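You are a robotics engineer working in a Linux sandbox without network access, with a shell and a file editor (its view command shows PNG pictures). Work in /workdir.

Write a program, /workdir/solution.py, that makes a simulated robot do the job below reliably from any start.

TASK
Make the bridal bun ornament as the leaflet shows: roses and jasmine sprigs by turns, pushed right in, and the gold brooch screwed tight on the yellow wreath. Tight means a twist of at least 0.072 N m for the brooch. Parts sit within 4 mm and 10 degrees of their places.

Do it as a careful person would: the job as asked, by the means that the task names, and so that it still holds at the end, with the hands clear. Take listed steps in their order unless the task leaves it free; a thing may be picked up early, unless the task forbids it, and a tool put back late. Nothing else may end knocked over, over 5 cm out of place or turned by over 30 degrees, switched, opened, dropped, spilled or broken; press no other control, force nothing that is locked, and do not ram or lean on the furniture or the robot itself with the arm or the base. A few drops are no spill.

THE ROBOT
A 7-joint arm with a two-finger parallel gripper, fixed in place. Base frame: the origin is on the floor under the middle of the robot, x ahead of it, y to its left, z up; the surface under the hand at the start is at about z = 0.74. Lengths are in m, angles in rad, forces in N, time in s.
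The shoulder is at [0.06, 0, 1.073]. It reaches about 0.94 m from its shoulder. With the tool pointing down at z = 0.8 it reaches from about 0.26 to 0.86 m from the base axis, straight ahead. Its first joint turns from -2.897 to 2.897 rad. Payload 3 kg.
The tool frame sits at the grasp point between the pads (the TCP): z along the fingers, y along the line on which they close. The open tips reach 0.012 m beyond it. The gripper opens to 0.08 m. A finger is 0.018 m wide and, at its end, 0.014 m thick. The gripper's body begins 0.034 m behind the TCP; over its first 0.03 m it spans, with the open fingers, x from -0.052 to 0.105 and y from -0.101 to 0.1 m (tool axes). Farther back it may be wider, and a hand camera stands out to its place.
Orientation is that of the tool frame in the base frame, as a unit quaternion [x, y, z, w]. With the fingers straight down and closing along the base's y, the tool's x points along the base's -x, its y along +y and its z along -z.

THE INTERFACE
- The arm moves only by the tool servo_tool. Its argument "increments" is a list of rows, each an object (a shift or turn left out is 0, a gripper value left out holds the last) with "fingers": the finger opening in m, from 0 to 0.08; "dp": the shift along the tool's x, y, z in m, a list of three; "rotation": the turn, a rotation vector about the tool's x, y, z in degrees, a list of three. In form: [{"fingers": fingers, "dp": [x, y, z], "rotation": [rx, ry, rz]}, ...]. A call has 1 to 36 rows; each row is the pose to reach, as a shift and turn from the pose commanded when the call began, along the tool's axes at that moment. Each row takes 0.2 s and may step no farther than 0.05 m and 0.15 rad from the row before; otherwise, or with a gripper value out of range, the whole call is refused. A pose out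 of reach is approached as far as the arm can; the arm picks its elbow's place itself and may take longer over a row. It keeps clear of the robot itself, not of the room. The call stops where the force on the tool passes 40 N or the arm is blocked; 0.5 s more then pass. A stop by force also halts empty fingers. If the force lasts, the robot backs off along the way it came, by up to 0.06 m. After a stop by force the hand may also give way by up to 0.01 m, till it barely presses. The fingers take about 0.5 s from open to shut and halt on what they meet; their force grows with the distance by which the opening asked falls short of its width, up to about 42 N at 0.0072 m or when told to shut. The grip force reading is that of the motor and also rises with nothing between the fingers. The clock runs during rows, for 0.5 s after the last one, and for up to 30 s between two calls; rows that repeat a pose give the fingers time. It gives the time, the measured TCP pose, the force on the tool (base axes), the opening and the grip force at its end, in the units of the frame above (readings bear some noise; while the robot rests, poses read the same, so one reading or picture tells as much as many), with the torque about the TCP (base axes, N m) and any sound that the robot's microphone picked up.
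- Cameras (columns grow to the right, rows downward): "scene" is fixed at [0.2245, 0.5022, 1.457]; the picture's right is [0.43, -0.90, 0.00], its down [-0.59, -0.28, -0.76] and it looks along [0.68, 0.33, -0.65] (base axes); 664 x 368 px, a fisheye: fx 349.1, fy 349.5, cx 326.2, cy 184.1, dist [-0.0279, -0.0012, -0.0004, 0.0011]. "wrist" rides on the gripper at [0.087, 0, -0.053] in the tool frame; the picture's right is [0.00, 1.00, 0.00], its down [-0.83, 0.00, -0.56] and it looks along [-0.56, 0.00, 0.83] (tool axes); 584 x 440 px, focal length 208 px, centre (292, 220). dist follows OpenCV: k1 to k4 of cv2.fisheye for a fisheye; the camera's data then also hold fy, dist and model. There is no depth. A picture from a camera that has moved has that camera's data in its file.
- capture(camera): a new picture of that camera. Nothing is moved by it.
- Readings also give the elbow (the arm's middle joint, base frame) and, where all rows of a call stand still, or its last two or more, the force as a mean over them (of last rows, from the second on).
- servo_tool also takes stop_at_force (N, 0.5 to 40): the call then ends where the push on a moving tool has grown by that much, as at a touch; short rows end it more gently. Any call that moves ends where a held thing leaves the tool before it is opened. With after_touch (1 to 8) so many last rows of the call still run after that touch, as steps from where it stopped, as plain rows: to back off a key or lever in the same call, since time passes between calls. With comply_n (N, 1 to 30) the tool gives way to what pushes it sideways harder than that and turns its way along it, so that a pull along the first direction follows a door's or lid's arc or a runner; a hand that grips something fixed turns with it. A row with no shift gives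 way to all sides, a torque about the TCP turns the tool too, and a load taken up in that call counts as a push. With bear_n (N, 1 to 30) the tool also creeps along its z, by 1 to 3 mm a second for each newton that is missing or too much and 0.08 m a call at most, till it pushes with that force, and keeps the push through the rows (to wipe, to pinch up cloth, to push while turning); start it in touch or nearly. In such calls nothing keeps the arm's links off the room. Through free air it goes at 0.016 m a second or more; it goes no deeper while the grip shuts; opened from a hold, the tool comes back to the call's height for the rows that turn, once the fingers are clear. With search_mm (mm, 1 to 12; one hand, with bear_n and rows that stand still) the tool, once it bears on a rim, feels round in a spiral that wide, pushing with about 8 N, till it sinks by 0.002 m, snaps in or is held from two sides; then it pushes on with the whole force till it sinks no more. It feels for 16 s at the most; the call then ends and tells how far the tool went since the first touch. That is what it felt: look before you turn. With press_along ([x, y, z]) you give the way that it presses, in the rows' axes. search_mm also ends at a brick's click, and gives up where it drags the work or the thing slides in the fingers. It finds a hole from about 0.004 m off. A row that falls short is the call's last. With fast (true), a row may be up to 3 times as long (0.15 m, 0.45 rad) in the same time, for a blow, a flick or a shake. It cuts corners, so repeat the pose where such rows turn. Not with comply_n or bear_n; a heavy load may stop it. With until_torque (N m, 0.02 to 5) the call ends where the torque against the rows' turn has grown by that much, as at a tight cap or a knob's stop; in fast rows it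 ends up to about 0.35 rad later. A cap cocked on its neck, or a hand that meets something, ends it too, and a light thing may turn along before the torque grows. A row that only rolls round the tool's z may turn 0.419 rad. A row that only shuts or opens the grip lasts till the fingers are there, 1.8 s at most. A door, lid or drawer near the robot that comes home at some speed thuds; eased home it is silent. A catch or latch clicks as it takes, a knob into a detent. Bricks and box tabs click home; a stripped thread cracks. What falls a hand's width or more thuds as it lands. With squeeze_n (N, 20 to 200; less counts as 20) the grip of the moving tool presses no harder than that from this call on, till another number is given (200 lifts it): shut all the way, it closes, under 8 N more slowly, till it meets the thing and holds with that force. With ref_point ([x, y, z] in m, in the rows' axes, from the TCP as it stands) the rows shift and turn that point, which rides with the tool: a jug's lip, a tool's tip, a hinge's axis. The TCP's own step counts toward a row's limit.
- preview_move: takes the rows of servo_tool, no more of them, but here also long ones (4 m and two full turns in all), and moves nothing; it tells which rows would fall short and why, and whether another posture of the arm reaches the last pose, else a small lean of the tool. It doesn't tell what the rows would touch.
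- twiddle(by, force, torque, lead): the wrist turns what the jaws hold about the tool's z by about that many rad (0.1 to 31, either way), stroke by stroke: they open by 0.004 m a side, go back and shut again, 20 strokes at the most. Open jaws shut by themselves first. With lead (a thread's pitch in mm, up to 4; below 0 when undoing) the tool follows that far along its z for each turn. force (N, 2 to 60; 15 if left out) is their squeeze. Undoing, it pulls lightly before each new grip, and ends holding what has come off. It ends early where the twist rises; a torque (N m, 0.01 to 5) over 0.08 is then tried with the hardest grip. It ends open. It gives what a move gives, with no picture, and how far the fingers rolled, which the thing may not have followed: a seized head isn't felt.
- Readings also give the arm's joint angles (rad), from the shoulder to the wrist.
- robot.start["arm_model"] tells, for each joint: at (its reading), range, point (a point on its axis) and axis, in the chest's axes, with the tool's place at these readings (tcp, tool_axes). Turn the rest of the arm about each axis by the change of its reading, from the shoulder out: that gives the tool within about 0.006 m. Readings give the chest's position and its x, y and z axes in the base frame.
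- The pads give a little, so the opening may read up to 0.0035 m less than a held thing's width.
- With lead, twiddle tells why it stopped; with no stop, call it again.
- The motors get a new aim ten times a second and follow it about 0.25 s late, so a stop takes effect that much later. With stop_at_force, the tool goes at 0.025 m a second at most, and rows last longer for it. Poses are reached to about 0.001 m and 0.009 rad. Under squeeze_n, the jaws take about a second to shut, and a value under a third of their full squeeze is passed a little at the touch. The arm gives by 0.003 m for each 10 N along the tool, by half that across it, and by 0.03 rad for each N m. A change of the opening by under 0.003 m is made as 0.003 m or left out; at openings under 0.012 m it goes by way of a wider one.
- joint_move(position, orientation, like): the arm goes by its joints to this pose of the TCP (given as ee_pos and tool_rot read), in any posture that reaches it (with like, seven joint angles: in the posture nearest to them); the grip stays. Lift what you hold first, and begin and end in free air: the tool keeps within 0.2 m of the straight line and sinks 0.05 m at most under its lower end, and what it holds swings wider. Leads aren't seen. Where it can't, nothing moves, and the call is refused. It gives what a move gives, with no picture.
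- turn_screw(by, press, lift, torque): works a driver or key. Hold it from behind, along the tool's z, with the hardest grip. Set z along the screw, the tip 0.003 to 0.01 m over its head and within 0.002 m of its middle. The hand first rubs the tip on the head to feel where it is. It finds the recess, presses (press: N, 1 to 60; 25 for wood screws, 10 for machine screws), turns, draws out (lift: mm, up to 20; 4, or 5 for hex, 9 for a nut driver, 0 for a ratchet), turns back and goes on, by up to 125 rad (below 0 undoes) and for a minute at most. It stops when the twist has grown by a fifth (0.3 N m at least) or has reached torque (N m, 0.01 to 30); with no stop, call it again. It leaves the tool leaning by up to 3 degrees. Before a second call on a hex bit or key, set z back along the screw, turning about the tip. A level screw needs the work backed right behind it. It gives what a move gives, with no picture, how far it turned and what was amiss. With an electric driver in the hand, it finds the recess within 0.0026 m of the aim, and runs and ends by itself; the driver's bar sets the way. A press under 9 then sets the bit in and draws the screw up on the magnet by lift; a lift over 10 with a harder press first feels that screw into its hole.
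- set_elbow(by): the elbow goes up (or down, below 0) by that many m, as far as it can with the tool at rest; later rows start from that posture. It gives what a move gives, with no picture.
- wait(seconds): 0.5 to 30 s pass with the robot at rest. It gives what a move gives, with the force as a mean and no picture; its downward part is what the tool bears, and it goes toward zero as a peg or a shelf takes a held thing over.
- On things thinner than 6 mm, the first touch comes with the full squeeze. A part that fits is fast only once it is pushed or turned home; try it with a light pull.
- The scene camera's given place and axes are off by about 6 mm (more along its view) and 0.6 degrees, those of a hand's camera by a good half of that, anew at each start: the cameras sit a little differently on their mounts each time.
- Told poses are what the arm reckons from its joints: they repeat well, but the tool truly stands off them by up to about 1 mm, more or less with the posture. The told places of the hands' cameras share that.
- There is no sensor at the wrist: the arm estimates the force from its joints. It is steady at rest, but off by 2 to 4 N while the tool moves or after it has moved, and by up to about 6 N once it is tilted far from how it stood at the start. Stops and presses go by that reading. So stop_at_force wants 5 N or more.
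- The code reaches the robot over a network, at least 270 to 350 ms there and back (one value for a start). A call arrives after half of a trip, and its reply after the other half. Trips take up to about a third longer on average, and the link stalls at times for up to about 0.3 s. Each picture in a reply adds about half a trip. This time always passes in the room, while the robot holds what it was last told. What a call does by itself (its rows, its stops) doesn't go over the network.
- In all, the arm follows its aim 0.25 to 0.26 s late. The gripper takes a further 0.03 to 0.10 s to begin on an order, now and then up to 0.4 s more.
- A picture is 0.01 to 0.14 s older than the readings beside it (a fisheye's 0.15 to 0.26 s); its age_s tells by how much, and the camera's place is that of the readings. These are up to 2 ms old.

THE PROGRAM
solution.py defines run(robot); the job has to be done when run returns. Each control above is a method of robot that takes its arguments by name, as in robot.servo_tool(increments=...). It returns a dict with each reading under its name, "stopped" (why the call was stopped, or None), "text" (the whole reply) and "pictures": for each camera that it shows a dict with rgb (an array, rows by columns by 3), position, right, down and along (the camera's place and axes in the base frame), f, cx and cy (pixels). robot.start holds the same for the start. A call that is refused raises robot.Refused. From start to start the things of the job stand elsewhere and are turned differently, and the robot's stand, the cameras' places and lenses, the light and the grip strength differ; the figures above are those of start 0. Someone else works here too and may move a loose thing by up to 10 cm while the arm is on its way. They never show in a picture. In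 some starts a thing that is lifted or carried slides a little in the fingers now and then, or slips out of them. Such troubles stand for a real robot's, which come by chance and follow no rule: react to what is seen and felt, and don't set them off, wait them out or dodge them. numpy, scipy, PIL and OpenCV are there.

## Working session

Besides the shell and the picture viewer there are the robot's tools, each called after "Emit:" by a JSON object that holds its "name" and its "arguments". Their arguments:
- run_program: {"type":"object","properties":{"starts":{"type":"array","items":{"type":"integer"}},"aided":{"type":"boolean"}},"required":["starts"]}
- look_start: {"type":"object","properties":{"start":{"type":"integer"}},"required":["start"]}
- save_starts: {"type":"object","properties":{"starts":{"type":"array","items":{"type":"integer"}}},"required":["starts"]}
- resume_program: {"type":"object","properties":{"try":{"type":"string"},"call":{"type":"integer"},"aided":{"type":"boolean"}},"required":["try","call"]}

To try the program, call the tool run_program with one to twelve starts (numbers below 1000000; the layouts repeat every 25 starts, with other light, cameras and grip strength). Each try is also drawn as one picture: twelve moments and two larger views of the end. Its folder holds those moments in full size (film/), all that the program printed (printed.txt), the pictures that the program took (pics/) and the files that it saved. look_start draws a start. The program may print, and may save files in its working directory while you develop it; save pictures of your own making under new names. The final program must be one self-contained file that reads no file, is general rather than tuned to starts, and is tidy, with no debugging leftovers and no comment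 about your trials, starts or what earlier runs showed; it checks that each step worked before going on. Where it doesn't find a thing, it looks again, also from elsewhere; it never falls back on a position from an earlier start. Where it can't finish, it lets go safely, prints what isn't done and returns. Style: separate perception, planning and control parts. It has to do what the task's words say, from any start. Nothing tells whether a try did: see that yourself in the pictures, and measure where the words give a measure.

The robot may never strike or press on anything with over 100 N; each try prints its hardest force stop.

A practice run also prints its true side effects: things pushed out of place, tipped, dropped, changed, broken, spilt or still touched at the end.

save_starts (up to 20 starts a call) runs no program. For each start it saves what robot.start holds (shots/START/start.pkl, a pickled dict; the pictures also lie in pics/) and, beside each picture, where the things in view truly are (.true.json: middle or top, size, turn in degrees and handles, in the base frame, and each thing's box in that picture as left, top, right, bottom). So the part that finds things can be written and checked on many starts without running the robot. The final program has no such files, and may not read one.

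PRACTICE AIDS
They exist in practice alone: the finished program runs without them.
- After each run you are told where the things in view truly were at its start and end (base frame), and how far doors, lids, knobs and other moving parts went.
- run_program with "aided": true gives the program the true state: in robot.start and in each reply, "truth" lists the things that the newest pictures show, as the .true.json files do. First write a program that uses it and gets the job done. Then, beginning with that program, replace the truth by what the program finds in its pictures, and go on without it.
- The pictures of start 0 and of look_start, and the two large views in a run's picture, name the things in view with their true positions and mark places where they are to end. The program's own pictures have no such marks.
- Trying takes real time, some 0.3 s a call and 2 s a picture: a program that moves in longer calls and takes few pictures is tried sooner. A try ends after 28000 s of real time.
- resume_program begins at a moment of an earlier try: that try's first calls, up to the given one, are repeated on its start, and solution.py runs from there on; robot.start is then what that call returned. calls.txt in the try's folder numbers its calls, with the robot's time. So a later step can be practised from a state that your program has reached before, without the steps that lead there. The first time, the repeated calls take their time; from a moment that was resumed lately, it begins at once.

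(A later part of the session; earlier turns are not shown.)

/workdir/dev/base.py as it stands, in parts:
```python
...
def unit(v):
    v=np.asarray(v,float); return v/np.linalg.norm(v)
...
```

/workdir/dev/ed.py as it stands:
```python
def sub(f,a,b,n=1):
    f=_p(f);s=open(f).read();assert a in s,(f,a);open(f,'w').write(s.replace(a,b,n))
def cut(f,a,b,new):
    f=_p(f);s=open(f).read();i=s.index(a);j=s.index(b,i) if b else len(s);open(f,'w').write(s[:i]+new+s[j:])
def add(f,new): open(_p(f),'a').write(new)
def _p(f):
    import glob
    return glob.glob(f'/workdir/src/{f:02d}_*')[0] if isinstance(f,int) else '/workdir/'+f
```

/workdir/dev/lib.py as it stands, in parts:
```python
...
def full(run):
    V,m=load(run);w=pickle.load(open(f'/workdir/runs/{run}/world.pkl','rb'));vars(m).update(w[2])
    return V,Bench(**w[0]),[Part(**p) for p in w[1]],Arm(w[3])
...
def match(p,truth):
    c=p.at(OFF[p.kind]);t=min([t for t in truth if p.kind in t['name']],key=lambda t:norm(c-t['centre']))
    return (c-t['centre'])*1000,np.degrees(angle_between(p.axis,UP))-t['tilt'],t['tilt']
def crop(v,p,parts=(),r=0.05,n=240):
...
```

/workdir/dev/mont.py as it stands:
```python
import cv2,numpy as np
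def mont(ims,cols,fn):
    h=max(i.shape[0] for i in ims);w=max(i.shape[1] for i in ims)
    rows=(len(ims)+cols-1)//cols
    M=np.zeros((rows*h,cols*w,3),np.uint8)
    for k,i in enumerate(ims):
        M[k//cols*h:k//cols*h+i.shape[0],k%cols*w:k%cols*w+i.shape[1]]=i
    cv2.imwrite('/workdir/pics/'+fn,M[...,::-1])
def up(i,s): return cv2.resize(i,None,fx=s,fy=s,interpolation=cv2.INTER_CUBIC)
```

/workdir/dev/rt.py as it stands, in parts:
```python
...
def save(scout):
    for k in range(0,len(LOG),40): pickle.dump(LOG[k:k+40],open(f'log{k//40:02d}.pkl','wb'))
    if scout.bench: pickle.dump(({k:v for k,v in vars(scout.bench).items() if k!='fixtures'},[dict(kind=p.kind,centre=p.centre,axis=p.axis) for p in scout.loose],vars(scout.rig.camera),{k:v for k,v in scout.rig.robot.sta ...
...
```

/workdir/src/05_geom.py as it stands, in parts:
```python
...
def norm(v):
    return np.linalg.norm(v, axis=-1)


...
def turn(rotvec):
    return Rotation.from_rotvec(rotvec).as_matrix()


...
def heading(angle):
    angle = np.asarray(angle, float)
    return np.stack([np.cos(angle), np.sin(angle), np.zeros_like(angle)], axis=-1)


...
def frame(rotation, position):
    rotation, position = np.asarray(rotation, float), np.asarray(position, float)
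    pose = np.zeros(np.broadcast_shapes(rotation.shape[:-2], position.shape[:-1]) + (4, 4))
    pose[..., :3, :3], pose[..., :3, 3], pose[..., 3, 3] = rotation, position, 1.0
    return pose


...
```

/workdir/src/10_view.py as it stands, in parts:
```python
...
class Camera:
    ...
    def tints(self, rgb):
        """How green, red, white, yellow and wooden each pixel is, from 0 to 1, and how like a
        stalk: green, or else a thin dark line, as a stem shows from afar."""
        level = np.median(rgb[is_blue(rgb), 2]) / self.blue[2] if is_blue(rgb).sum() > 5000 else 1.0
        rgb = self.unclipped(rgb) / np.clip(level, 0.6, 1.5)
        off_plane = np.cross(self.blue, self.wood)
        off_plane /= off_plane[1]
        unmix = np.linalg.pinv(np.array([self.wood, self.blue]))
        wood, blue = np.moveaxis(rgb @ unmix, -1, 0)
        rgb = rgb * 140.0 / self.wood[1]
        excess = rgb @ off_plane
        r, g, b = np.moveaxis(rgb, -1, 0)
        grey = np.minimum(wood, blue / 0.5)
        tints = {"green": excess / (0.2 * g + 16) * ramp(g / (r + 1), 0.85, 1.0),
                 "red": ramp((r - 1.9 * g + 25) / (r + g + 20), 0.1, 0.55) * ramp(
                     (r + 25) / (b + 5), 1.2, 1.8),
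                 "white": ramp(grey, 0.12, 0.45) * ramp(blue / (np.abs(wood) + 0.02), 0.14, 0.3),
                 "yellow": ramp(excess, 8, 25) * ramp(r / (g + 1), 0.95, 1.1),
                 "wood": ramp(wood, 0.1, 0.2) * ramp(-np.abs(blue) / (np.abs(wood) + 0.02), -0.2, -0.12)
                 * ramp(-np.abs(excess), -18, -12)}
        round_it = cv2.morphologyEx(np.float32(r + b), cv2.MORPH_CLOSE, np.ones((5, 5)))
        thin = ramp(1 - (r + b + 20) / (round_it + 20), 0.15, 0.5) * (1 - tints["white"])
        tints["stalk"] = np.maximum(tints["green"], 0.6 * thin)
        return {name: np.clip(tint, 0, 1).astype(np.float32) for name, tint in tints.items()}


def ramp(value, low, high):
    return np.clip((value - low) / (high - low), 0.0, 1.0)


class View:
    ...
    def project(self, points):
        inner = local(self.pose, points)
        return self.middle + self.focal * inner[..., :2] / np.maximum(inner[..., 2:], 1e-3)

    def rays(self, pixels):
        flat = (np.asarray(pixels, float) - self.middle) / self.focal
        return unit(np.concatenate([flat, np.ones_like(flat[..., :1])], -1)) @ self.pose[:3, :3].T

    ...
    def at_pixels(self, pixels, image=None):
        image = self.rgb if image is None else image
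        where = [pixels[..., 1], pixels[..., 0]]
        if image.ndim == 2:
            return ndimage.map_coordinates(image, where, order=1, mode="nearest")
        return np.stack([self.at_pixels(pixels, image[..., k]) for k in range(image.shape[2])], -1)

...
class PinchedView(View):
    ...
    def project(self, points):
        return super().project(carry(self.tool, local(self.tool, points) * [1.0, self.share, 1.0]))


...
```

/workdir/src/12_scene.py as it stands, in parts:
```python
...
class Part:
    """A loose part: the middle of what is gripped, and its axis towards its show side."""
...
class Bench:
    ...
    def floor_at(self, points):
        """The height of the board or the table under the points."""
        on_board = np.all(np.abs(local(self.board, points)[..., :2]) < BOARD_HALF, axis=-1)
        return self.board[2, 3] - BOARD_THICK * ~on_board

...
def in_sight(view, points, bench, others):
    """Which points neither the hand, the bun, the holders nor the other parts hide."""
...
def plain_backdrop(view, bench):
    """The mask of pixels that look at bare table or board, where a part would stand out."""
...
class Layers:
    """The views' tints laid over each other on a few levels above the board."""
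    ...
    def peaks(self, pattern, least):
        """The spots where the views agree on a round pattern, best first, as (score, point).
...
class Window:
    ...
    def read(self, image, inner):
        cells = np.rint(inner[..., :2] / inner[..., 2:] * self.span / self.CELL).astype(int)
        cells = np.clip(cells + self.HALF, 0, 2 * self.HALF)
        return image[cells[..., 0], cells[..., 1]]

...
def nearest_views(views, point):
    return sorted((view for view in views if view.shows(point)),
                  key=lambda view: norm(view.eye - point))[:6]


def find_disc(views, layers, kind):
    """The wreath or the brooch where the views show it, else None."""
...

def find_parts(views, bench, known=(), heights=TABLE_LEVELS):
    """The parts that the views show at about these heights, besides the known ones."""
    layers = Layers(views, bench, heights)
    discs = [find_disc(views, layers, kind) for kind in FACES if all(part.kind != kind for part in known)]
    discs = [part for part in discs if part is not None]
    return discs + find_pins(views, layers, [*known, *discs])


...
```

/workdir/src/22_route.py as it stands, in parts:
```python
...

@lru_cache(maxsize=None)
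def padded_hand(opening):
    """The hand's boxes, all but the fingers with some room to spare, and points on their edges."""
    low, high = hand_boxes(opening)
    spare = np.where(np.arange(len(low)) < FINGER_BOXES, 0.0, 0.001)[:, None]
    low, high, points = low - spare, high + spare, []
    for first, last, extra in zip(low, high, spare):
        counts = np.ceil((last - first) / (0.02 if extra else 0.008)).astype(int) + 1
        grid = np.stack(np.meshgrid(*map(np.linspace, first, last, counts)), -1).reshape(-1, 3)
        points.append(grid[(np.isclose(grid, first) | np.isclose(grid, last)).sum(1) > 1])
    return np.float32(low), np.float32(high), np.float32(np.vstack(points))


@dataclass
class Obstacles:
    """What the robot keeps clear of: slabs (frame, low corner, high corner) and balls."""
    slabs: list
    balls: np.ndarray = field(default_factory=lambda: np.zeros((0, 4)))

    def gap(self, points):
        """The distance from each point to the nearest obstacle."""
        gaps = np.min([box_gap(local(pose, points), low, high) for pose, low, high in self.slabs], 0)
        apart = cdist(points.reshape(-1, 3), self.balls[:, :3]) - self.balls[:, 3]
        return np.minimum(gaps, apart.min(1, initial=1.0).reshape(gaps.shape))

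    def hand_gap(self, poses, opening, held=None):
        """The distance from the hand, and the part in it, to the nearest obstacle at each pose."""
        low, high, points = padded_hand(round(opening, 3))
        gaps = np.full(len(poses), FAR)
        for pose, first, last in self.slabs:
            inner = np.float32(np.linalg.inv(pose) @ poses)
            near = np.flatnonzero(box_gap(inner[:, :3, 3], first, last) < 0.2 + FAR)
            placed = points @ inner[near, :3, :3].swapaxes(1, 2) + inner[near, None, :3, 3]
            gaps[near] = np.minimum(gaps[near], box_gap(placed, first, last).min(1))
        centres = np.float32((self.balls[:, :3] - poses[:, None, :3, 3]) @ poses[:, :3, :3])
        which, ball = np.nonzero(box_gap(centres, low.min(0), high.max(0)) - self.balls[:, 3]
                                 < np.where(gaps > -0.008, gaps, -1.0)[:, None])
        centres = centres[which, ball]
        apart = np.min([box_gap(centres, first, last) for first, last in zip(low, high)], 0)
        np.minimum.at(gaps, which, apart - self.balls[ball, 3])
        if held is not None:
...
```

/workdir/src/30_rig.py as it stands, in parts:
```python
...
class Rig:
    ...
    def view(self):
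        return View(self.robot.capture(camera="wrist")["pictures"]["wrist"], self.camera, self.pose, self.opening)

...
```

Emit:
{"name": "run_program", "arguments": {"starts": [0,4,6,10,12,13,18,19], "aided": true}}

```text
start 0: the program ran to its end; ended at 140 s after 66 calls; force stops 0; side effects: none; picture: runs/043_start0/film.png
truly, at the start (base frame, m): rose pin middle [0.274, 0.438, 0.766], turned -33.0 degrees; jasmine sprig middle [0.467, 0.449, 0.78], turned -5.0 degrees; rose pin middle [0.142, 0.662, 0.765], turned -47.0 degrees; jasmine sprig middle [0.334, 0.783, 0.749], turned 102.0 degrees; rose pin middle [0.098, 0.724, 0.757], turned -12.0 degrees; jasmine sprig middle [0.28, 0.787, 0.765], turned -144.0 degrees; rose pin middle [0.527, 0.3, 0.765], turned -171.0 degrees; jasmine sprig middle [0.398, 0.413, 0.778], turned -86.0 degrees; rose pin middle [0.23, 0.828, 0.765], turned 6.0 degrees; jasmine sprig middle [0.471, 0.32, 0.765], turned -56.0 degrees; crown wreath middle [0.177, 0.739, 0.768], turned -45.0 degrees; brooch middle [0.563, 0.354, 0.771], turned 135.0 degrees; bun pad middle [0.379, 0.552, 0.793], turned -45.0 degrees; bun board middle [0.372, 0.544, 0.759], turned -45.0 degrees
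truly, at the end (base frame, m): rose pin middle [0.274, 0.438, 0.766], turned -33.0 degrees; jasmine sprig middle [0.467, 0.449, 0.78], turned -5.0 degrees; rose pin middle [0.142, 0.662, 0.765], turned -47.0 degrees; jasmine sprig middle [0.334, 0.783, 0.749], turned 102.0 degrees; rose pin middle [0.098, 0.724, 0.757], turned -12.0 degrees; jasmine sprig middle [0.28, 0.787, 0.765], turned -144.0 degrees; rose pin middle [0.527, 0.3, 0.765], turned -171.0 degrees; jasmine sprig middle [0.398, 0.413, 0.778], turned -86.0 degrees; rose pin middle [0.23, 0.828, 0.765], turned 6.0 degrees; jasmine sprig middle [0.471, 0.32, 0.765], turned -56.0 degrees; crown wreath middle [0.239, 0.724, 0.772], turned -18.0 degrees; brooch middle [0.515, 0.434, 0.761], turned 177.0 degrees; bun pad middle [0.379, 0.552, 0.793], turned -45.0 degrees; bun board middle [0.372, 0.544, 0.759], turned -45.0 degrees; bun ornament leaflet middle [0.559, 0.745, 0.873], turned -44.0 degrees
wreath drop tilt 15 h 136 brooch drop tilt 30 h 94 | wreath [-220,33,20] tilt 40 | brooch [180,24,9] tilt 0

start 4: the program ran to its end; ended at 136 s after 63 calls; force stops 0; side effects: none; picture: runs/043_start4/film.png
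truly, at the start (base frame, m): rose pin middle [0.579, 0.29, 0.765], turned -174.0 degrees; jasmine sprig middle [0.523, 0.411, 0.765], turned 149.0 degrees; rose pin middle [0.359, 0.483, 0.765], turned -105.0 degrees; jasmine sprig middle [0.425, 0.694, 0.765], turned 156.0 degrees; rose pin middle [0.155, 0.803, 0.764], turned 176.0 degrees; jasmine sprig middle [0.364, 0.782, 0.757], turned 154.0 degrees; rose pin middle [0.688, 0.386, 0.765], turned -138.0 degrees; jasmine sprig middle [0.544, 0.366, 0.765], turned -118.0 degrees; rose pin middle [0.419, 0.347, 0.749], turned 2.0 degrees; jasmine sprig middle [0.441, 0.311, 0.766], turned 112.0 degrees; crown wreath middle [0.248, 0.739, 0.768], turned -45.0 degrees; brooch middle [0.634, 0.354, 0.771], turned 135.0 degrees; bun pad middle [0.45, 0.552, 0.793], turned -45.0 degrees; bun board middle [0.443, 0.544, 0.759], turned -45.0 degrees
truly, at the end (base frame, m): rose pin middle [0.579, 0.29, 0.765], turned -174.0 degrees; jasmine sprig middle [0.523, 0.411, 0.765], turned 149.0 degrees; rose pin middle [0.359, 0.483, 0.765], turned -105.0 degrees; jasmine sprig middle [0.425, 0.694, 0.765], turned 156.0 degrees; rose pin middle [0.155, 0.803, 0.764], turned 176.0 degrees; jasmine sprig middle [0.364, 0.782, 0.757], turned 154.0 degrees; rose pin middle [0.688, 0.386, 0.765], turned -138.0 degrees; jasmine sprig middle [0.544, 0.366, 0.765], turned -118.0 degrees; rose pin middle [0.419, 0.347, 0.749], turned 2.0 degrees; jasmine sprig middle [0.441, 0.311, 0.766], turned 112.0 degrees; crown wreath middle [0.287, 0.698, 0.758], turned 176.0 degrees; brooch middle [0.572, 0.406, 0.761], turned 125.0 degrees; bun pad middle [0.45, 0.552, 0.793], turned -45.0 degrees; bun board middle [0.443, 0.544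, 0.759], turned -45.0 degrees; bun ornament leaflet middle [0.651, 0.717, 0.873], turned -47.0 degrees
wreath drop tilt 27 h 108 brooch drop tilt 37 h 141 | wreath [-218,-2,5] tilt 0 | brooch [190,-7,8] tilt 0

start 6: the program ran to its end; ended at 117 s after 56 calls; force stops 0; side effects: none; picture: runs/043_start6/film.png
truly, at the start (base frame, m): rose pin middle [0.712, 0.378, 0.765], turned -141.0 degrees; jasmine sprig middle [0.503, 0.457, 0.765], turned -94.0 degrees; rose pin middle [0.304, 0.477, 0.764], turned -75.0 degrees; jasmine sprig middle [0.392, 0.731, 0.765], turned -120.0 degrees; rose pin middle [0.223, 0.661, 0.765], turned -48.0 degrees; jasmine sprig middle [0.318, 0.725, 0.765], turned -36.0 degrees; rose pin middle [0.302, 0.612, 0.765], turned 91.0 degrees; jasmine sprig middle [0.437, 0.327, 0.766], turned -55.0 degrees; rose pin middle [0.369, 0.449, 0.756], turned -131.0 degrees; jasmine sprig middle [0.556, 0.298, 0.765], turned -144.0 degrees; crown wreath middle [0.248, 0.739, 0.768], turned -45.0 degrees; brooch middle [0.634, 0.354, 0.771], turned 135.0 degrees; bun pad middle [0.45, 0.552, 0.793], turned -45.0 degrees; bun board middle [0.443, 0.544, 0.759], turned -45.0 degrees
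truly, at the end (base frame, m): 
wreath drop tilt 23 h 143 brooch drop tilt 18 h 121

start 10: the program ran to its end; ended at 138 s after 68 calls; force stops 0; side effects: none; picture: runs/043_start10/film.png
truly, at the start (base frame, m): rose pin middle [0.389, 0.378, 0.765], turned -154.0 degrees; jasmine sprig middle [0.435, 0.441, 0.765], turned 156.0 degrees; rose pin middle [0.194, 0.554, 0.765], turned -176.0 degrees; jasmine sprig middle [0.288, 0.688, 0.765], turned 178.0 degrees; rose pin middle [0.316, 0.417, 0.766], turned -48.0 degrees; jasmine sprig middle [0.275, 0.781, 0.765], turned -41.0 degrees; rose pin middle [0.385, 0.68, 0.765], turned 152.0 degrees; jasmine sprig middle [0.435, 0.344, 0.765], turned 80.0 degrees; rose pin middle [0.119, 0.811, 0.753], turned 93.0 degrees; jasmine sprig middle [0.5, 0.345, 0.765], turned 46.0 degrees; crown wreath middle [0.177, 0.739, 0.768], turned -45.0 degrees; brooch middle [0.563, 0.354, 0.771], turned 135.0 degrees
truly, at the end (base frame, m): rose pin middle [0.389, 0.378, 0.765], turned -154.0 degrees; jasmine sprig middle [0.434, 0.441, 0.765], turned 156.0 degrees; rose pin middle [0.194, 0.554, 0.765], turned -176.0 degrees; jasmine sprig middle [0.288, 0.688, 0.765], turned 178.0 degrees; rose pin middle [0.316, 0.417, 0.766], turned -48.0 degrees; jasmine sprig middle [0.275, 0.782, 0.765], turned -41.0 degrees; rose pin middle [0.385, 0.68, 0.765], turned 152.0 degrees; jasmine sprig middle [0.435, 0.344, 0.765], turned 80.0 degrees; rose pin middle [0.119, 0.811, 0.753], turned 93.0 degrees; jasmine sprig middle [0.499, 0.345, 0.765], turned 46.0 degrees; crown wreath middle [0.178, 0.739, 0.768], turned -45.0 degrees; brooch middle [0.533, 0.467, 0.761], turned -26.0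 degrees; bun pad middle [0.379, 0.552, 0.793], turned -45.0 degrees; bun board middle [0.372, 0.544, 0.759], turned -45.0 degrees; bun ornament leaflet middle [0.575, 0.739, 0.873], turned -38.0 degrees
fail the wreath is not in the fingers
brooch drop tilt 29 h 124 | wreath [-274,1,16] tilt 0 | brooch [169,60,9] tilt 0

start 12: the program ran to its end; ended at 133 s after 63 calls; force stops 0; side effects: none; picture: runs/043_start12/film.png
truly, at the start (base frame, m): rose pin middle [0.316, 0.387, 0.749], turned -87.0 degrees; jasmine sprig middle [0.465, 0.311, 0.765], turned -67.0 degrees; rose pin middle [0.218, 0.768, 0.757], turned -176.0 degrees; jasmine sprig middle [0.366, 0.623, 0.765], turned -139.0 degrees; rose pin middle [0.311, 0.658, 0.765], turned 95.0 degrees; jasmine sprig middle [0.292, 0.744, 0.778], turned 163.0 degrees; rose pin middle [0.418, 0.356, 0.776], turned -44.0 degrees; jasmine sprig middle [0.354, 0.316, 0.766], turned 138.0 degrees; rose pin middle [0.2, 0.557, 0.765], turned -147.0 degrees; jasmine sprig middle [0.575, 0.38, 0.765], turned -97.0 degrees; crown wreath middle [0.213, 0.704, 0.768], turned -45.0 degrees; brooch middle [0.598, 0.318, 0.771], turned 135.0 degrees; bun pad middle [0.414, 0.516, 0.793], turned -45.0 degrees; bun board middle [0.407, 0.509, 0.759], turned -45.0 degrees
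truly, at the end (base frame, m): rose pin middle [0.316, 0.387, 0.749], turned -87.0 degrees; jasmine sprig middle [0.465, 0.311, 0.765], turned -67.0 degrees; rose pin middle [0.218, 0.768, 0.757], turned -176.0 degrees; jasmine sprig middle [0.366, 0.623, 0.765], turned -139.0 degrees; rose pin middle [0.311, 0.658, 0.765], turned 95.0 degrees; jasmine sprig middle [0.292, 0.744, 0.778], turned 163.0 degrees; rose pin middle [0.418, 0.356, 0.776], turned -44.0 degrees; jasmine sprig middle [0.354, 0.316, 0.766], turned 138.0 degrees; rose pin middle [0.2, 0.557, 0.765], turned -147.0 degrees; jasmine sprig middle [0.575, 0.38, 0.765], turned -97.0 degrees; crown wreath middle [0.312, 0.545, 0.758], turned 97.0 degrees; brooch middle [0.589, 0.354, 0.761], turned 12.0 degrees; bun pad middle [0.414, 0.516, 0.793], turned -45.0 degrees; bun board middle [0.407, 0.509, 0.759], turned -45.0 degrees; bun ornament leaflet middle [0.624, 0.709, 0.873], turned -42.0 degrees
wreath drop tilt 28 h 156 brooch drop tilt 34 h 146 | wreath [-93,-42,6] tilt 0 | brooch [238,19,9] tilt 0

start 13: the program ran to its end; ended at 142 s after 66 calls; force stops 0; side effects: none; picture: runs/043_start13/film.png
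truly, at the start (base frame, m): rose pin middle [0.694, 0.274, 0.765], turned -175.0 degrees; jasmine sprig middle [0.535, 0.306, 0.765], turned -162.0 degrees; rose pin middle [0.385, 0.66, 0.765], turned -29.0 degrees; jasmine sprig middle [0.405, 0.609, 0.765], turned -54.0 degrees; rose pin middle [0.577, 0.496, 0.757], turned 95.0 degrees; jasmine sprig middle [0.348, 0.7, 0.765], turned 62.0 degrees; rose pin middle [0.395, 0.387, 0.765], turned -174.0 degrees; jasmine sprig middle [0.416, 0.296, 0.766], turned 73.0 degrees; rose pin middle [0.336, 0.344, 0.749], turned 103.0 degrees; jasmine sprig middle [0.468, 0.208, 0.749], turned 124.0 degrees; crown wreath middle [0.248, 0.668, 0.768], turned -45.0 degrees; brooch middle [0.634, 0.283, 0.771], turned 135.0 degrees; bun pad middle [0.45, 0.481, 0.793], turned -45.0 degrees; bun board middle [0.443, 0.474, 0.759], turned -45.0 degrees
truly, at the end (base frame, m): jasmine sprig middle [0.539, 0.307, 0.765], turned -162.0 degrees; rose pin middle [0.392, 0.667, 0.765], turned -20.0 degrees; jasmine sprig middle [0.407, 0.606, 0.765], turned -54.0 degrees; rose pin middle [0.589, 0.506, 0.756], turned 94.0 degrees; jasmine sprig middle [0.349, 0.703, 0.765], turned 62.0 degrees; rose pin middle [0.398, 0.388, 0.765], turned -174.0 degrees; jasmine sprig middle [0.416, 0.296, 0.766], turned 73.0 degrees; rose pin middle [0.336, 0.344, 0.749], turned 103.0 degrees; jasmine sprig middle [0.468, 0.208, 0.749], turned 124.0 degrees; crown wreath middle [0.36, 0.623, 0.758], turned 175.0 degrees; brooch middle [0.545, 0.483, 0.761], turned -157.0 degrees; bun pad middle [0.45, 0.481, 0.793], turned -45.0 degrees; bun board middle [0.443, 0.474, 0.759], turned -45.0 degrees; bun ornament leaflet middle [0.653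, 0.683, 0.873], turned -39.0 degrees
wreath drop tilt 31 h 103 brooch drop tilt 38 h 131 | wreath [-164,47,5] tilt 0 | brooch [66,79,8] tilt 180

start 18: the program ran to its end; ended at 141 s after 63 calls; force stops 0; side effects: none; picture: runs/043_start18/film.png
truly, at the start (base frame, m): rose pin middle [0.338, 0.384, 0.766], turned 141.0 degrees; jasmine sprig middle [0.467, 0.449, 0.78], turned -5.0 degrees; rose pin middle [0.239, 0.812, 0.765], turned -79.0 degrees; jasmine sprig middle [0.404, 0.668, 0.757], turned 78.0 degrees; rose pin middle [0.324, 0.441, 0.765], turned 58.0 degrees; jasmine sprig middle [0.347, 0.706, 0.765], turned -155.0 degrees; rose pin middle [0.276, 0.46, 0.756], turned -113.0 degrees; jasmine sprig middle [0.39, 0.42, 0.765], turned 124.0 degrees; rose pin middle [0.131, 0.809, 0.766], turned -165.0 degrees; jasmine sprig middle [0.499, 0.33, 0.765], turned 87.0 degrees; crown wreath middle [0.177, 0.739, 0.768], turned -45.0 degrees; brooch middle [0.563, 0.354, 0.771], turned 135.0 degrees; bun pad middle [0.379, 0.552, 0.793], turned -45.0 degrees; bun board middle [0.372, 0.544, 0.759], turned -45.0 degrees
truly, at the end (base frame, m): rose pin middle [0.338, 0.384, 0.766], turned 141.0 degrees; jasmine sprig middle [0.467, 0.449, 0.78], turned -5.0 degrees; rose pin middle [0.239, 0.812, 0.765], turned -79.0 degrees; jasmine sprig middle [0.404, 0.668, 0.757], turned 78.0 degrees; rose pin middle [0.324, 0.441, 0.765], turned 58.0 degrees; jasmine sprig middle [0.347, 0.706, 0.765], turned -155.0 degrees; rose pin middle [0.276, 0.46, 0.756], turned -113.0 degrees; jasmine sprig middle [0.39, 0.42, 0.765], turned 124.0 degrees; rose pin middle [0.131, 0.809, 0.766], turned -165.0 degrees; jasmine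 sprig middle [0.49, 0.312, 0.761], turned -174.0 degrees; crown wreath middle [0.234, 0.683, 0.758], turned -144.0 degrees; brooch middle [0.59, 0.333, 0.768], turned 38.0 degrees; bun pad middle [0.379, 0.552, 0.793], turned -45.0 degrees; bun board middle [0.372, 0.544, 0.759], turned -45.0 degrees
wreath drop tilt 22 h 142 brooch drop tilt 34 h 160 | wreath [-195,0,6] tilt 180 | brooch [304,5,16] tilt 90

start 19: the program ran to its end; ended at 130 s after 63 calls; force stops 0; side effects: none; picture: runs/043_start19/film.png
truly, at the start (base frame, m): rose pin middle [0.544, 0.527, 0.765], turned -5.0 degrees; jasmine sprig middle [0.432, 0.484, 0.78], turned -5.0 degrees; rose pin middle [0.178, 0.706, 0.765], turned 67.0 degrees; jasmine sprig middle [0.265, 0.732, 0.765], turned -168.0 degrees; rose pin middle [0.109, 0.548, 0.753], turned 70.0 degrees; jasmine sprig middle [0.246, 0.786, 0.765], turned -140.0 degrees; rose pin middle [0.238, 0.646, 0.765], turned 31.0 degrees; jasmine sprig middle [0.268, 0.399, 0.766], turned 38.0 degrees; rose pin middle [0.247, 0.495, 0.764], turned -161.0 degrees; jasmine sprig middle [0.387, 0.288, 0.749], turned 8.0 degrees; crown wreath middle [0.142, 0.774, 0.768], turned -45.0 degrees; brooch middle [0.528, 0.389, 0.771], turned 135.0 degrees
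truly, at the end (base frame, m): rose pin middle [0.547, 0.526, 0.765], turned -5.0 degrees; jasmine sprig middle [0.432, 0.484, 0.78], turned -5.0 degrees; rose pin middle [0.18, 0.709, 0.765], turned 67.0 degrees; jasmine sprig middle [0.269, 0.733, 0.765], turned -168.0 degrees; rose pin middle [0.109, 0.548, 0.753], turned 70.0 degrees; jasmine sprig middle [0.249, 0.789, 0.765], turned -140.0 degrees; rose pin middle [0.242, 0.648, 0.765], turned 31.0 degrees; jasmine sprig middle [0.268, 0.399, 0.766], turned 38.0 degrees; rose pin middle [0.247, 0.495, 0.764], turned -161.0 degrees; jasmine sprig middle [0.387, 0.288, 0.749], turned 8.0 degrees; crown wreath middle [0.222, 0.634, 0.769], turned -152.0 degrees; brooch middle [0.467, 0.44, 0.761], turned 37.0 degrees; bun pad middle [0.344, 0.587, 0.793], turned -45.0 degrees; bun board middle [0.337, 0.58, 0.759], turned -45.0 degrees; bun ornament leaflet middle [0.54, 0.759, 0.873], turned -42.0 degrees
wreath drop tilt 39 h 134 brooch drop tilt 20 h 143 | wreath [-118,-43,16] tilt 32 | brooch [193,-8,8] tilt 180
```

```bash
cd /workdir; tail -22 runs/043_start6/dbg.txt | cut -c1-150; grep -A12 'TAKE wreath' runs/043_start10/dbg.txt | cut -c1-150; cat > dev/v3.py <<'EOF'
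exec(open('/workdir/dev/lib.py').read())
ims=[]
for n,kind in ((4,'wreath'),(18,'wreath'),(0,'wreath'),(19,'wreath'),(4,'brooch'),(13,'brooch'),(19,'brooch'),(18,'brooch')):
    V,B,P,arm=full(f'043_start{n}');t=[t for v in V for t in v.truth if kind in t['name']][-1];c=np.array(t['centre'])
    if n==4: print(t)
    for v in nearest_views(V[-10:],c)[:3]: ims.append(crop(v,c,r=.04 if kind=='wreath' else .028,n=210))
from PIL import Image
Image.fromarray(np.vstack([np.hstack(ims[k:k+6]) for k in range(0,24,6)])).save('pics/m1.png')
EOF
python dev/v3.py
```

```text
  80.0 take w44.6/0.0 F[0,-2,0] err [-0.7,0.4,0.0] 0.3    
80s v14 TAKE brooch [270,0,26] tilt 0 a-0d2 c0.0 lean 0 TRUE err [-0.1,-0.3,-0.8] dtilt 0 (0)
  view 14 take
 glimpse 14 hover ok  d[0.0,0.3,-0.0] a-0d47>a-0d47 TRUE err [0.2,0.2,0.8] dtilt 0 (0)
  85.0 take w44.6/0.0 F[-1,-2,2] err [0.1,0.0,0.4] 0.2    
  86.5 shut_on w31.0/16.3 F[-1,-2,2]     
  88.5 take w31.0/16.5 F[-1,-2,0] err [0.2,-0.6,0.3] 0.2    
  91.9 run w31.0/16.0 F[-1,-1,0] err [0.0,0.7,0.4] 0.4    
  93.1 run w69.8/0.0 F[-1,-1,0]     
  95.9 run w69.8/0.1 F[-1,-1,1]     
  98.0 tour w79.9/0.0 F[-1,-1,0] err [0.9,0.4,-0.9] 0.5    
  view 15 tour
  100.8 tour w79.9/0.0 F[0,0,1] err [0.5,-0.5,-0.7] 0.2    
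  view 16 tour
  103.7 tour w79.9/0.1 F[0,-2,1] err [-0.1,0.3,-0.2] 0.2    
  view 17 tour
  110.2 tour w79.9/0.1 F[-2,-1,2] err [0.1,-0.2,0.1] 0.1    
  view 18 tour
  113.2 tour w79.9/0.1 F[0,-1,2] err [-1.0,-0.3,-1.1] 0.3    
  view 19 tour
  116.1 tour w79.9/0.0 F[-1,0,2] err [-0.1,0.5,0.5] 0.2    
  view 20 tour
59s v12 TAKE wreath [-275,0,21] tilt 0 a-0d4 c0.0 lean 0 TRUE err [-0.2,-0.4,-1.1] dtilt 0 (0)
  view 12 take
 glimpse 12 hover ok  d[-0.5,-0.0,-0.0] a-0d49>a-0d49 TRUE err [-0.4,0.2,1.1] dtilt 0 (0)
  64.1 take w69.9/0.2 F[-2,0,0] err [-0.4,0.5,0.4] 0.3    
  65.4 shut_on w43.7/2.7 F[-1,0,0]  stopped in row 1: the held thing left the tool; the commanded pose is now the measured one   
  67.4 take w46.0/0.0 F[-2,-1,-1] err [0.2,-0.1,-0.1] 0.4    
  68.8 feels_hold w46.0/0.0 F[-2,-1,-1]     
  70.1 feels_hold w46.0/0.0 F[-2,-1,-1]     
  71.4 feels_hold w46.0/0.1 F[-2,-1,-1]     
  view 13 check_hold
71s v14 SETBACK the wreath is not in the fingers
  76.2 inspect w80.1/0.1 F[-3,1,1] err [-0.1,0.0,1.5] 0.1    
  view 14 inspect
{'name': 'crown wreath', 'centre': [0.287, 0.698, 0.758], 'size': [0.057, 0.057, 0.012], 'yaw': 176.0, 'tilt': 0, 'foot_top_z': [0.752, 0.763]}
{'name': 'brooch', 'centre': [0.572, 0.406, 0.761], 'size': [0.032, 0.032, 0.019], 'yaw': 125.0, 'tilt': 0, 'foot_top_z': [0.752, 0.771]}
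```

View /workdir/pics/m1.png

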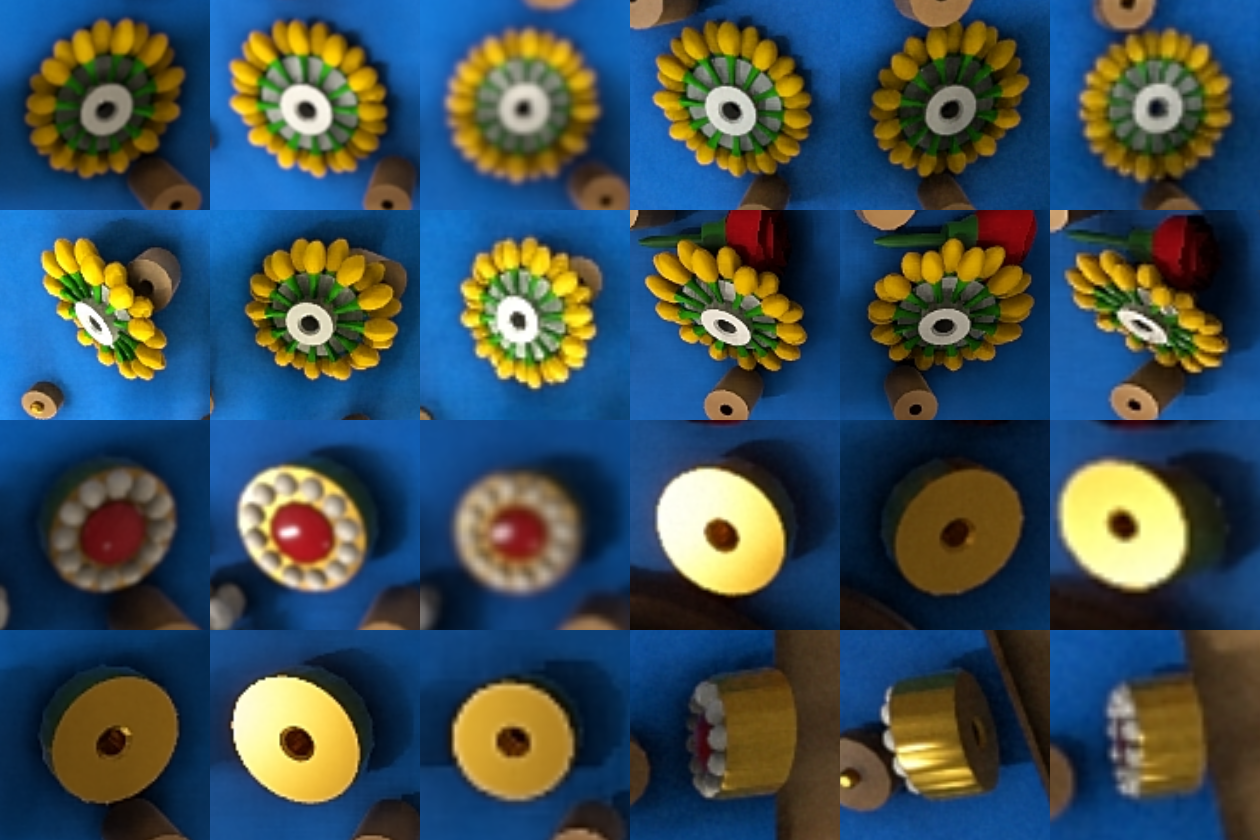

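```bash
cd /workdir; cat > /tmp/a.py <<'EOF'
exec(open('/workdir/dev/lib.py').read())
V,B,P,arm=full('043_start6')
print([len(v.truth) for v in V])
from PIL import Image
V2=full('043_start10')[0]
Image.fromarray(np.uint8(np.hstack([V[16].rgb[::2,::2],V[20].rgb[::2,::2],V2[13].rgb[::2,::2]]))).save('pics/m1.png')
EOF
python /tmp/a.py; for r in runs/04[023]*; do grep -A8 'TAKE wreath' $r/dbg.txt | grep 'shut_on\| take w4\|feels' | awk '{printf "%s %s ", $3, ($0~/left the/?"LEFT":"")}'; echo; done
```

```text
[14, 15, 15, 15, 15, 15, 15, 16, 15, 16, 15, 16, 15, 15, 15, 0, 0, 0, 0, 0, 0]
w46.6/2.3  w46.4/2.7  
w44.8/3.1 LEFT w44.5/1.9  
w47.2/2.3  w46.6/1.8  
w47.3/3.7  w46.8/2.1  
w46.9/2.7  w46.7/1.9  
w46.4/1.5  w46.4/2.2  
w46.6/2.3  w46.4/2.3  
w43.7/2.7 LEFT w46.0/0.0  w46.0/0.0  w46.0/0.0  w46.0/0.1  
w46.4/1.6  w46.4/1.7  
w45.5/5.4  w46.9/1.6  
w46.5/2.2  w46.5/2.2  
w46.6/2.2  w46.6/1.9  
w46.8/2.2  w46.5/2.1  
w46.8/2.2  w46.8/1.6  
```

View /workdir/pics/m1.png

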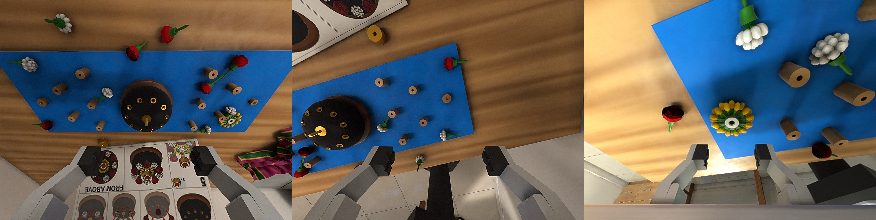

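```bash
cd /workdir; sed -n '177,215p;255,339p' src/12_scene.py; sed -n '/edges = peak @ radii/,/^def /p' src/10_view.py
```

```text
def behind_balls(eye, points, balls):
    """Which points one of the balls hides from the eye."""
    ways = points - eye
    lengths = norm(ways)[..., None]
    offsets = balls[:, :3] - eye
    along = np.minimum((ways / lengths) @ offsets.T, lengths)
    reach = 2 * along * ((ways / lengths) @ offsets.T) - along ** 2
    return np.any((np.sum(offsets ** 2, 1) - reach < balls[:, 3] ** 2) & (along > 0), axis=-1)


def in_sight(view, points, bench, others):
    """Which points neither the hand, the bun, the holders nor the other parts hide."""
    balls = np.vstack([bench.fixtures, *(part.balls for part in others)])
    middle = points.reshape(-1, 3).mean(0)
    spread = norm(points - middle).max()
    near = norm(np.cross(balls[:, :3] - view.eye, unit(middle - view.eye))) < spread + balls[:, 3]
    return view.shows(points) & ~behind_balls(view.eye, points, balls[near])


def plain_backdrop(view, bench):
    """The mask of pixels that look at bare table or board, where a part would stand out."""
    if view.backdrop is None:
        rows, columns = view.rgb.shape[:2]
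        pixels = np.stack(np.meshgrid(np.arange(0, columns, 2), np.arange(0, rows, 2)), -1) + 0.5
        ground = view.on_level(pixels, bench.board[2, 3] - BOARD_THICK)
        plain = (bench.is_open(ground, 0.003) & view.shows(ground)
                 & ~behind_leaflet(view.eye, ground, bench.leaflet, 0.002))
        view.backdrop = cv2.resize(np.float32(plain), (columns, rows))
    return view.backdrop


def ring_mean(image, inner, outer, cell=CELL):
    kernel = np.float32(disc(outer, cell))
    if inner > 0:
        hole = disc(inner, cell)
        kernel -= np.pad(hole, (len(kernel) - len(hole)) // 2)
    return cv2.filter2D(np.float32(image), -1, kernel / kernel.sum())


            grid = table_grid(bench.board, height)
            sums = {tint: np.zeros((2, *grid.shape[:2]), np.float32)
                    for tint in ("red", "white", "yellow", "green")}
            for view in views:
                pixels = np.float32(view.project(grid))
                weight = seen_from_above(view, grid) * unit(view.eye - grid)[..., 2] ** 4
                plain = weight * cv2.remap(plain_backdrop(view, bench), pixels, None, cv2.INTER_LINEAR)
                for tint, total in sums.items():
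                    trust = weight if tint == "green" else plain
                    total += [trust * cv2.remap(view.tints[tint], pixels, None, cv2.INTER_LINEAR), trust]
            self.levels.append((grid, sums))

    def peaks(self, pattern, least):
        """The spots where the views agree on a round pattern, best first, as (score, point).
        The pattern is a list of (weight, tint, inner radius, outer radius)."""
        found, kept = [], []
        for grid, sums in self.levels:
            score = sum(gain * ring_mean(sums[tint][0], inner, outer)
                        / np.maximum(ring_mean(sums[tint][1], inner, outer), 0.2)
                        for gain, tint, inner, outer in pattern)
            tops = np.argwhere((score == ndimage.maximum_filter(score, 7)) & (score > least))
            found += [(score[i, j], grid[i, j]) for i, j in tops]
        for score, point in sorted(found, key=lambda peak: -peak[0]):
            if self.bench.is_open(point) and all(norm((point - other)[:2]) > 0.016 for _, other in kept):
                kept.append((score, point))
        return kept


class Window:
    """A view's tints on a square round a point, to try many poses of a pin against."""
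    CELL, HALF = 0.001, 60

    def __init__(self, view, bench, kind, point, others):
        self.eye, self.span = view.eye, norm(point - view.eye)
        self.axes = np.array([*across(unit(point - view.eye)), unit(point - view.eye)])
        steps = np.arange(-self.HALF, self.HALF + 1) * self.CELL
        grid = point + np.stack(np.meshgrid(steps, steps, indexing="ij"), -1) @ self.axes[:2]
        clear = cv2.resize(np.float32(in_sight(view, grid[::3, ::3], bench, others)), grid.shape[:2])
        bloom, green, stalk = (view.sample(grid, view.tints[tint])
                               for tint in (OUTLINES[kind][-1][0], "green", "stalk"))
        plain = clear * view.sample(grid, plain_backdrop(view, bench))
        beyond = 0.7 * ring_mean(plain * bloom, 0.015, 0.019, self.CELL)
        self.head = ring_mean(clear * (bloom - 0.4), 0.0, 0.011, self.CELL) - beyond
        self.head_cover = ring_mean(clear * green, 0.0, 0.011, self.CELL)
        self.calyx = ring_mean(clear * (green - 0.3), 0.0, 0.005, self.CELL)
        stalk = clear * np.minimum(1.5 * stalk, 1.0)
        self.stem = (ndimage.gaussian_filter(stalk - 0.15 * clear, 1.0)
                     - ring_mean(stalk, 0.003, 0.005, self.CELL))

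    def read(self, image, inner):
        cells = np.rint(inner[..., :2] / inner[..., 2:] * self.span / self.CELL).astype(int)
        cells = np.clip(cells + self.HALF, 0, 2 * self.HALF)
        return image[cells[..., 0], cells[..., 1]]

    def support(self, centres, axes):
        """How well the tints bear out each pin."""
        places = np.array([-0.014, -0.023, -0.026, -0.029, -0.032, -0.035, -0.038, -0.04])
        centres, axes = (centres - self.eye) @ self.axes.T, axes @ self.axes.T
        stalks = axes[:, None] * places[:, None]
        shown = (stalks[..., 2] < 0) | (norm(stalks[..., :2]) > 0.0115)
        stem = np.mean(shown[:, 1:] * self.read(self.stem, centres[:, None] + stalks[:, 1:]), axis=1)
        calyx = shown[:, 0] * self.read(self.calyx, centres + stalks[:, 0])
        head = self.read(self.head, centres) + ramp(axes[:, 2], 0.3, 1) * self.read(self.head_cover, centres)
        return head + 0.6 * calyx + norm(axes[:, :2]) * stem


def guess_pin(views, bench, kind, point, place, others):
    """The pin that best bears out the views and has the given place on its axis near `point`."""
    windows = [Window(view, bench, kind, point, others) for view in views]
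    chance = np.random.default_rng(0)
    points, axes = point[None], UP[None]
    for scatter, swing, kept in ((0.004, 100.0, 150), (0.003, 0.2, 60), (0.002, 0.1, 25), (0.001, 0.05, 1)):
        parents = chance.integers(len(points), size=3000)
        points = points[parents] + chance.normal(0, scatter, (3000, 3))
        axes = unit(axes[parents] + chance.normal(0, swing, (3000, 3)))
        centres, tips = points - place * axes, points + (PIN_TIP - place) * axes
        sunk = (np.maximum(bench.floor_at(centres) + 0.007 - centres[:, 2], 0)
                + np.maximum(bench.floor_at(tips) - tips[:, 2], 0))
        support = np.average([window.support(centres, axes) for window in windows], axis=0,
                             weights=[1 / window.span for window in windows])
        best = np.argsort(np.minimum(20 * sunk, 0.08) - support)[:kept]
        points, axes = points[best], axes[best]
    return Part(kind, points[0] - place * axes[0], axes[0])


        edges = peak @ radii / peak.sum(1)
        good = fall.max(1) > 0.6
        for limit in (0.0008, 0.0005, 0.0005):
            if good.sum() < 20:
                return None
            fit = np.linalg.lstsq(design[good], edges[good], rcond=None)[0]
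            good = (fall.max(1) > 0.6) & (np.abs(design @ fit - edges) < limit)
        middle = middle + fit[:2]
    if abs(fit[2] - radius) > 0.0008:
        return None
    return centre + middle @ plane


def eyelets():
```

```bash
cd /workdir; cat > /tmp/e6.py <<'EOF'
exec(open('/workdir/dev/ed.py').read())
s=open(_p(3)).read().rstrip('\n')
open(_p(3),'w').write(s+'''

# Their skins, for when they lie anyhow: the outline as (place, radius) from the middle of the top round
# to the middle of the underside, with the tint up to each point. The wreath's two sides are alike.
SKINS = {"wreath": ((0.0, 0.009, "white"), (-0.001, 0.017, "green"), (0.0, 0.022, "yellow"),
                    (-0.002, 0.0275, "yellow"), (-0.0095, 0.0275, "yellow"), (-0.0115, 0.022, "yellow"),
                    (-0.0105, 0.017, "yellow"), (-0.0115, 0.009, "green"), (-0.0115, 0.0, "white")),
         "brooch": ((0.001, 0.004, "red"), (0.0, 0.008, "red"), (0.0, 0.0125, "white"), (-0.0035, 0.015, "white"),
                    (-0.008, 0.0155, "gold"), (-0.013, 0.0155, "gold"), (-0.017, 0.0155, "gold"),
                    (-0.017, 0.012, "gold"), (-0.017, 0.007, "gold"), (-0.017, 0.0, "gold"))}
''')
sub(10,'''        tints["stalk"] = np.maximum(tints["green"], 0.6 * thin)
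''','''        tints["stalk"] = np.maximum(tints["green"], 0.6 * thin)
        tints["gold"] = np.maximum(ramp(excess / (g + 20), 0.04, 0.11) * (0.6 + 0.4 * (r > 0.95 * g)),
                                   0.6 * tints["white"])
''')
sub(10,'''"""How green, red, white, yellow and wooden each pixel is, from 0 to 1, and how like a
        stalk: green, or else a thin dark line, as a stem shows from afar."""''','''"""How green, red, white, yellow and wooden each pixel is, from 0 to 1; how like a stalk
        (green, or else a thin dark line) and how like gold, which mirrors the board and the light."""''')
sub(12,'''def find_parts(views''','''@lru_cache(maxsize=None)
def skin_of(kind):
    """Patches of the wreath's or the brooch's skin: their middles, their normals times their areas, their tints."""
    places, radii, tints = zip((0.0, 0.0, None), *SKINS[kind])
    spokes = heading(np.arange(16) * np.pi / 8)
    rims = np.multiply.outer(radii, spokes) + np.multiply.outer(places, UP)[:, None]
    middles = (rims[1:] + rims[:-1]) / 2
    areas = np.cross(np.diff(rims, axis=0), np.cross(UP, middles))
    return middles.reshape(-1, 3), areas.reshape(-1, 3) / areas[..., 2].clip(0).sum(), np.repeat(tints[1:], 16)


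def skin_support(view, bench, kind, point, others):
    """A function that tells how well the view bears out each of many frames of a part near `point`."""
    middles, areas, tints = skin_of(kind)
    names, layer = np.unique(tints, return_inverse=True)
    reach = int(0.06 * view.focal / norm(view.eye - point))
    corner = np.rint(view.project(point)) - reach
    pixels = corner + np.stack(np.meshgrid(*[np.arange(2 * reach + 1)] * 2, indexing="ij"), -1)
    clear = (view.at_pixels(pixels, plain_backdrop(view, bench))
             * in_sight(view, view.eye + view.rays(pixels) * (norm(view.eye - point) - 0.012), bench, others))
    votes = np.array([np.minimum(clear + 0.3, 1) * view.at_pixels(pixels, view.tints[name]) - 0.35 * clear for name in names])

    def support(frames):
        skin = middles @ frames[:, :3, :3].swapaxes(1, 2) + frames[:, None, :3, 3]
        shown = (unit(view.eye - frames[:, None, :3, 3]) @ frames[:, :3, :3] @ areas.T)[:, 0].clip(0)
        columns, rows = np.moveaxis(view.project(skin) - corner, -1, 0)
        where = [np.broadcast_to(layer, rows.shape), columns, rows]
        return np.sum(shown * ndimage.map_coordinates(votes, where, order=1, mode="nearest"), axis=1)
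    return support


def fit_tumbled(views, bench, kind, point, others):
    """The wreath or the brooch, lying anyhow near `point`; None if the views don't show it there."""
    views = nearest_views(views, point)[:4]
    if len(views) < 2:
        return None
    supports = [skin_support(view, bench, kind, point, others) for view in views]
    chance, inward = np.random.default_rng(0), SKINS[kind][-1][0] / 2
    points, turns = point[None], np.eye(3)[None]
    for scatter, swing, kept in ((0.007, 9.0, 100), (0.004, 0.3, 50), (0.002, 0.15, 25), (0.001, 0.07, 10), (0.0004, 0.03, 1)):
        parents = chance.integers(len(points), size=2000)
        points = points[parents] + chance.normal(0, scatter, (2000, 3))
        turns = turn(chance.normal(0, swing, (2000, 3))) @ turns[parents]
        frames = frame(turns, points - inward * turns[:, :, 2])
        lowest = (turns[:, 2] @ skin_of(kind)[0].T).min(1) + points[:, 2]
        scores = (np.mean([support(frames) for support in supports], axis=0)
                  - 20 * np.maximum(bench.floor_at(points) - lowest, 0).clip(0, 0.004))
        best = np.argsort(-scores)[:kept]
        points, turns = points[best], turns[best]
    axis = turns[0, :, 2] * (-1 if kind == "wreath" and turns[0, 2, 2] < 0 else 1)
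    fit_tumbled.score = scores.max()
    return Part(kind, points[0] - inward * axis, axis) if scores.max() > 0.0 else None


def find_parts(views''')
EOF
python /tmp/e6.py; cat > dev/p5.py <<'EOF'
exec(open('/workdir/dev/lib.py').read())
def one(n):
    V,B,P,arm=full(f'043_start{n}');out=[];pins=[p for p in P if p.kind in PIN_KINDS]
    S=[v for v in V[9:] if v.tag=='tour'][-6:];C=V[V.index(S[-1])+1:];L=Layers(S,B,TABLE_LEVELS)
    for kind in ('wreath','brooch'):
        t=[t for v in V[-3:]+S for t in v.truth if kind in t['name']]
        if not t: continue
        t=t[0];c=np.array(t['centre']);s=f"{n} {kind} t{t['tilt']} "
        d=find_disc(S,L,kind);s+='disc '+('-' if d is None else '%.0f'%norm(match(d,[t])[0]))
        pk=L.peaks([(1.,'yellow',0,.012 if kind=='brooch' else .026)],.15);r=[(i,round(float(a),2),round(norm(p-c)*1000)) for i,(a,p) in enumerate(pk) if norm((p-c)[:2])<.02][:1];s+=f' lead {r}/{len(pk)}'
        for vs in (S,C[:2] if kind=='wreath' else C[-2:]):
            t0=time.time();p=fit_tumbled(vs,B,kind,c+[.006,-.006,.005],pins)
            s+=' | none' if p is None else ' | %.2f e%s dt%.0f'%(fit_tumbled.score,match(p,[t])[0].round(1),match(p,[t])[1])
        s+=' %.1fs false'%(time.time()-t0)
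        for q in [p for a,p in pk if norm((p-c)[:2])>.045][:2]+[p.centre for p in pins[:1]+pins[-1:]]:
            fit_tumbled(S,B,kind,q,[p for p in pins if norm(p.centre-q)>.001]);s+=' %.2f'%fit_tumbled.score
        out.append(s)
    return '\n'.join(out)
from multiprocessing import Pool
for s in Pool(2).imap(one,[0,4,10,12,13,18,19]): print(s,flush=True)
EOF
python dev/p5.py
```

```text
0 wreath t40 disc 4 lead [(0, 0.36, 6)]/1 | 0.22 e[-0.9  0.2  0.6] dt2 | 0.30 e[-0.1 -0.4 -0.6] dt-3 0.5s false -0.08 -0.12
0 brooch t0 disc 1 lead []/5 | 0.26 e[-1.1  1.   2. ] dt1 | 0.26 e[-1.2  0.4  2.4] dt12 0.6s false 0.35 0.35 0.11 -0.08
4 wreath t0 disc 2 lead [(0, 0.41, 8)]/3 | 0.30 e[-0.7  1.1  0.4] dt5 | 0.38 e[-0.5  1.  -1.7] dt7 0.8s false 0.03 -0.01 -0.11
4 brooch t0 disc 1 lead []/15 | 0.26 e[-0.8  1.2  3. ] dt2 | 0.25 e[-0.7  0.8  4.8] dt11 0.7s false 0.12 0.44 0.15 -0.04
10 wreath t0 disc 2 lead [(0, 0.44, 4)]/3 | 0.34 e[-1.  -0.6 -0.2] dt8 | 0.42 e[-1.3 -0.7 -2.2] dt13 0.5s false 0.04 0.04 -0.05 -0.10
10 brooch t0 disc 1 lead []/14 | 0.25 e[-1.1  0.6  3. ] dt2 | 0.28 e[-0.3 -0.3  2.3] dt5 0.8s false 0.44 0.44 -0.03 0.10
12 wreath t0 disc 0 lead [(0, 0.38, 6)]/5 | 0.32 e[ 0.2  0.2 -1.3] dt2 | 0.36 e[-0.2  0.3 -2.3] dt8 0.6s false -0.09 -0.12
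12 brooch t0 disc 0 lead []/13 | 0.33 e[0.1 0.1 1.9] dt1 | 0.25 e[-0.2 -0.2  3. ] dt4 0.7s false 0.11 0.43 0.16 -0.05
13 wreath t0 disc 1 lead [(0, 0.44, 7)]/5 | 0.33 e[-0.8 -0.5  0.3] dt5 | 0.32 e[-0.1 -0.1 -0.6] dt1 0.6s false -0.01 0.03 -0.09 -0.11
13 brooch t180 disc - lead [(1, 0.5, 5)]/15 | 0.38 e[-0.1  1.2  0.6] dt-2 | 0.46 e[-1.   2.2  5. ] dt-24 0.8s false 0.48 0.47 0.13 -0.03
18 wreath t180 disc 1 lead [(0, 0.39, 6)]/2 | 0.33 e[-0.8 -0.5 -0.1] dt-174 | 0.35 e[-0.1 -0.3 -0.6] dt-177 0.7s false -0.11 -0.12
18 brooch t90 disc - lead [(0, 0.48, 5)]/13 | 0.39 e[-1.9  2.   0.2] dt0 | 0.34 e[-2.5 -1.1 -1.9] dt28 0.7s false 0.43 0.11 -0.03 0.10
19 wreath t32 disc 3 lead [(0, 0.34, 10)]/2 | 0.31 e[-0.3  1.3  0.8] dt-2 | 0.29 e[-1.2  0.5 -1.4] dt-3 0.4s false -0.08 0.03 -0.10
19 brooch t180 disc - lead [(0, 0.82, 5)]/13 | 0.54 e[0.  1.4 0.3] dt-23 | 0.43 e[0.1 1.8 1.6] dt-18 0.5s false 0.44 0.44 0.16 -0.06
```

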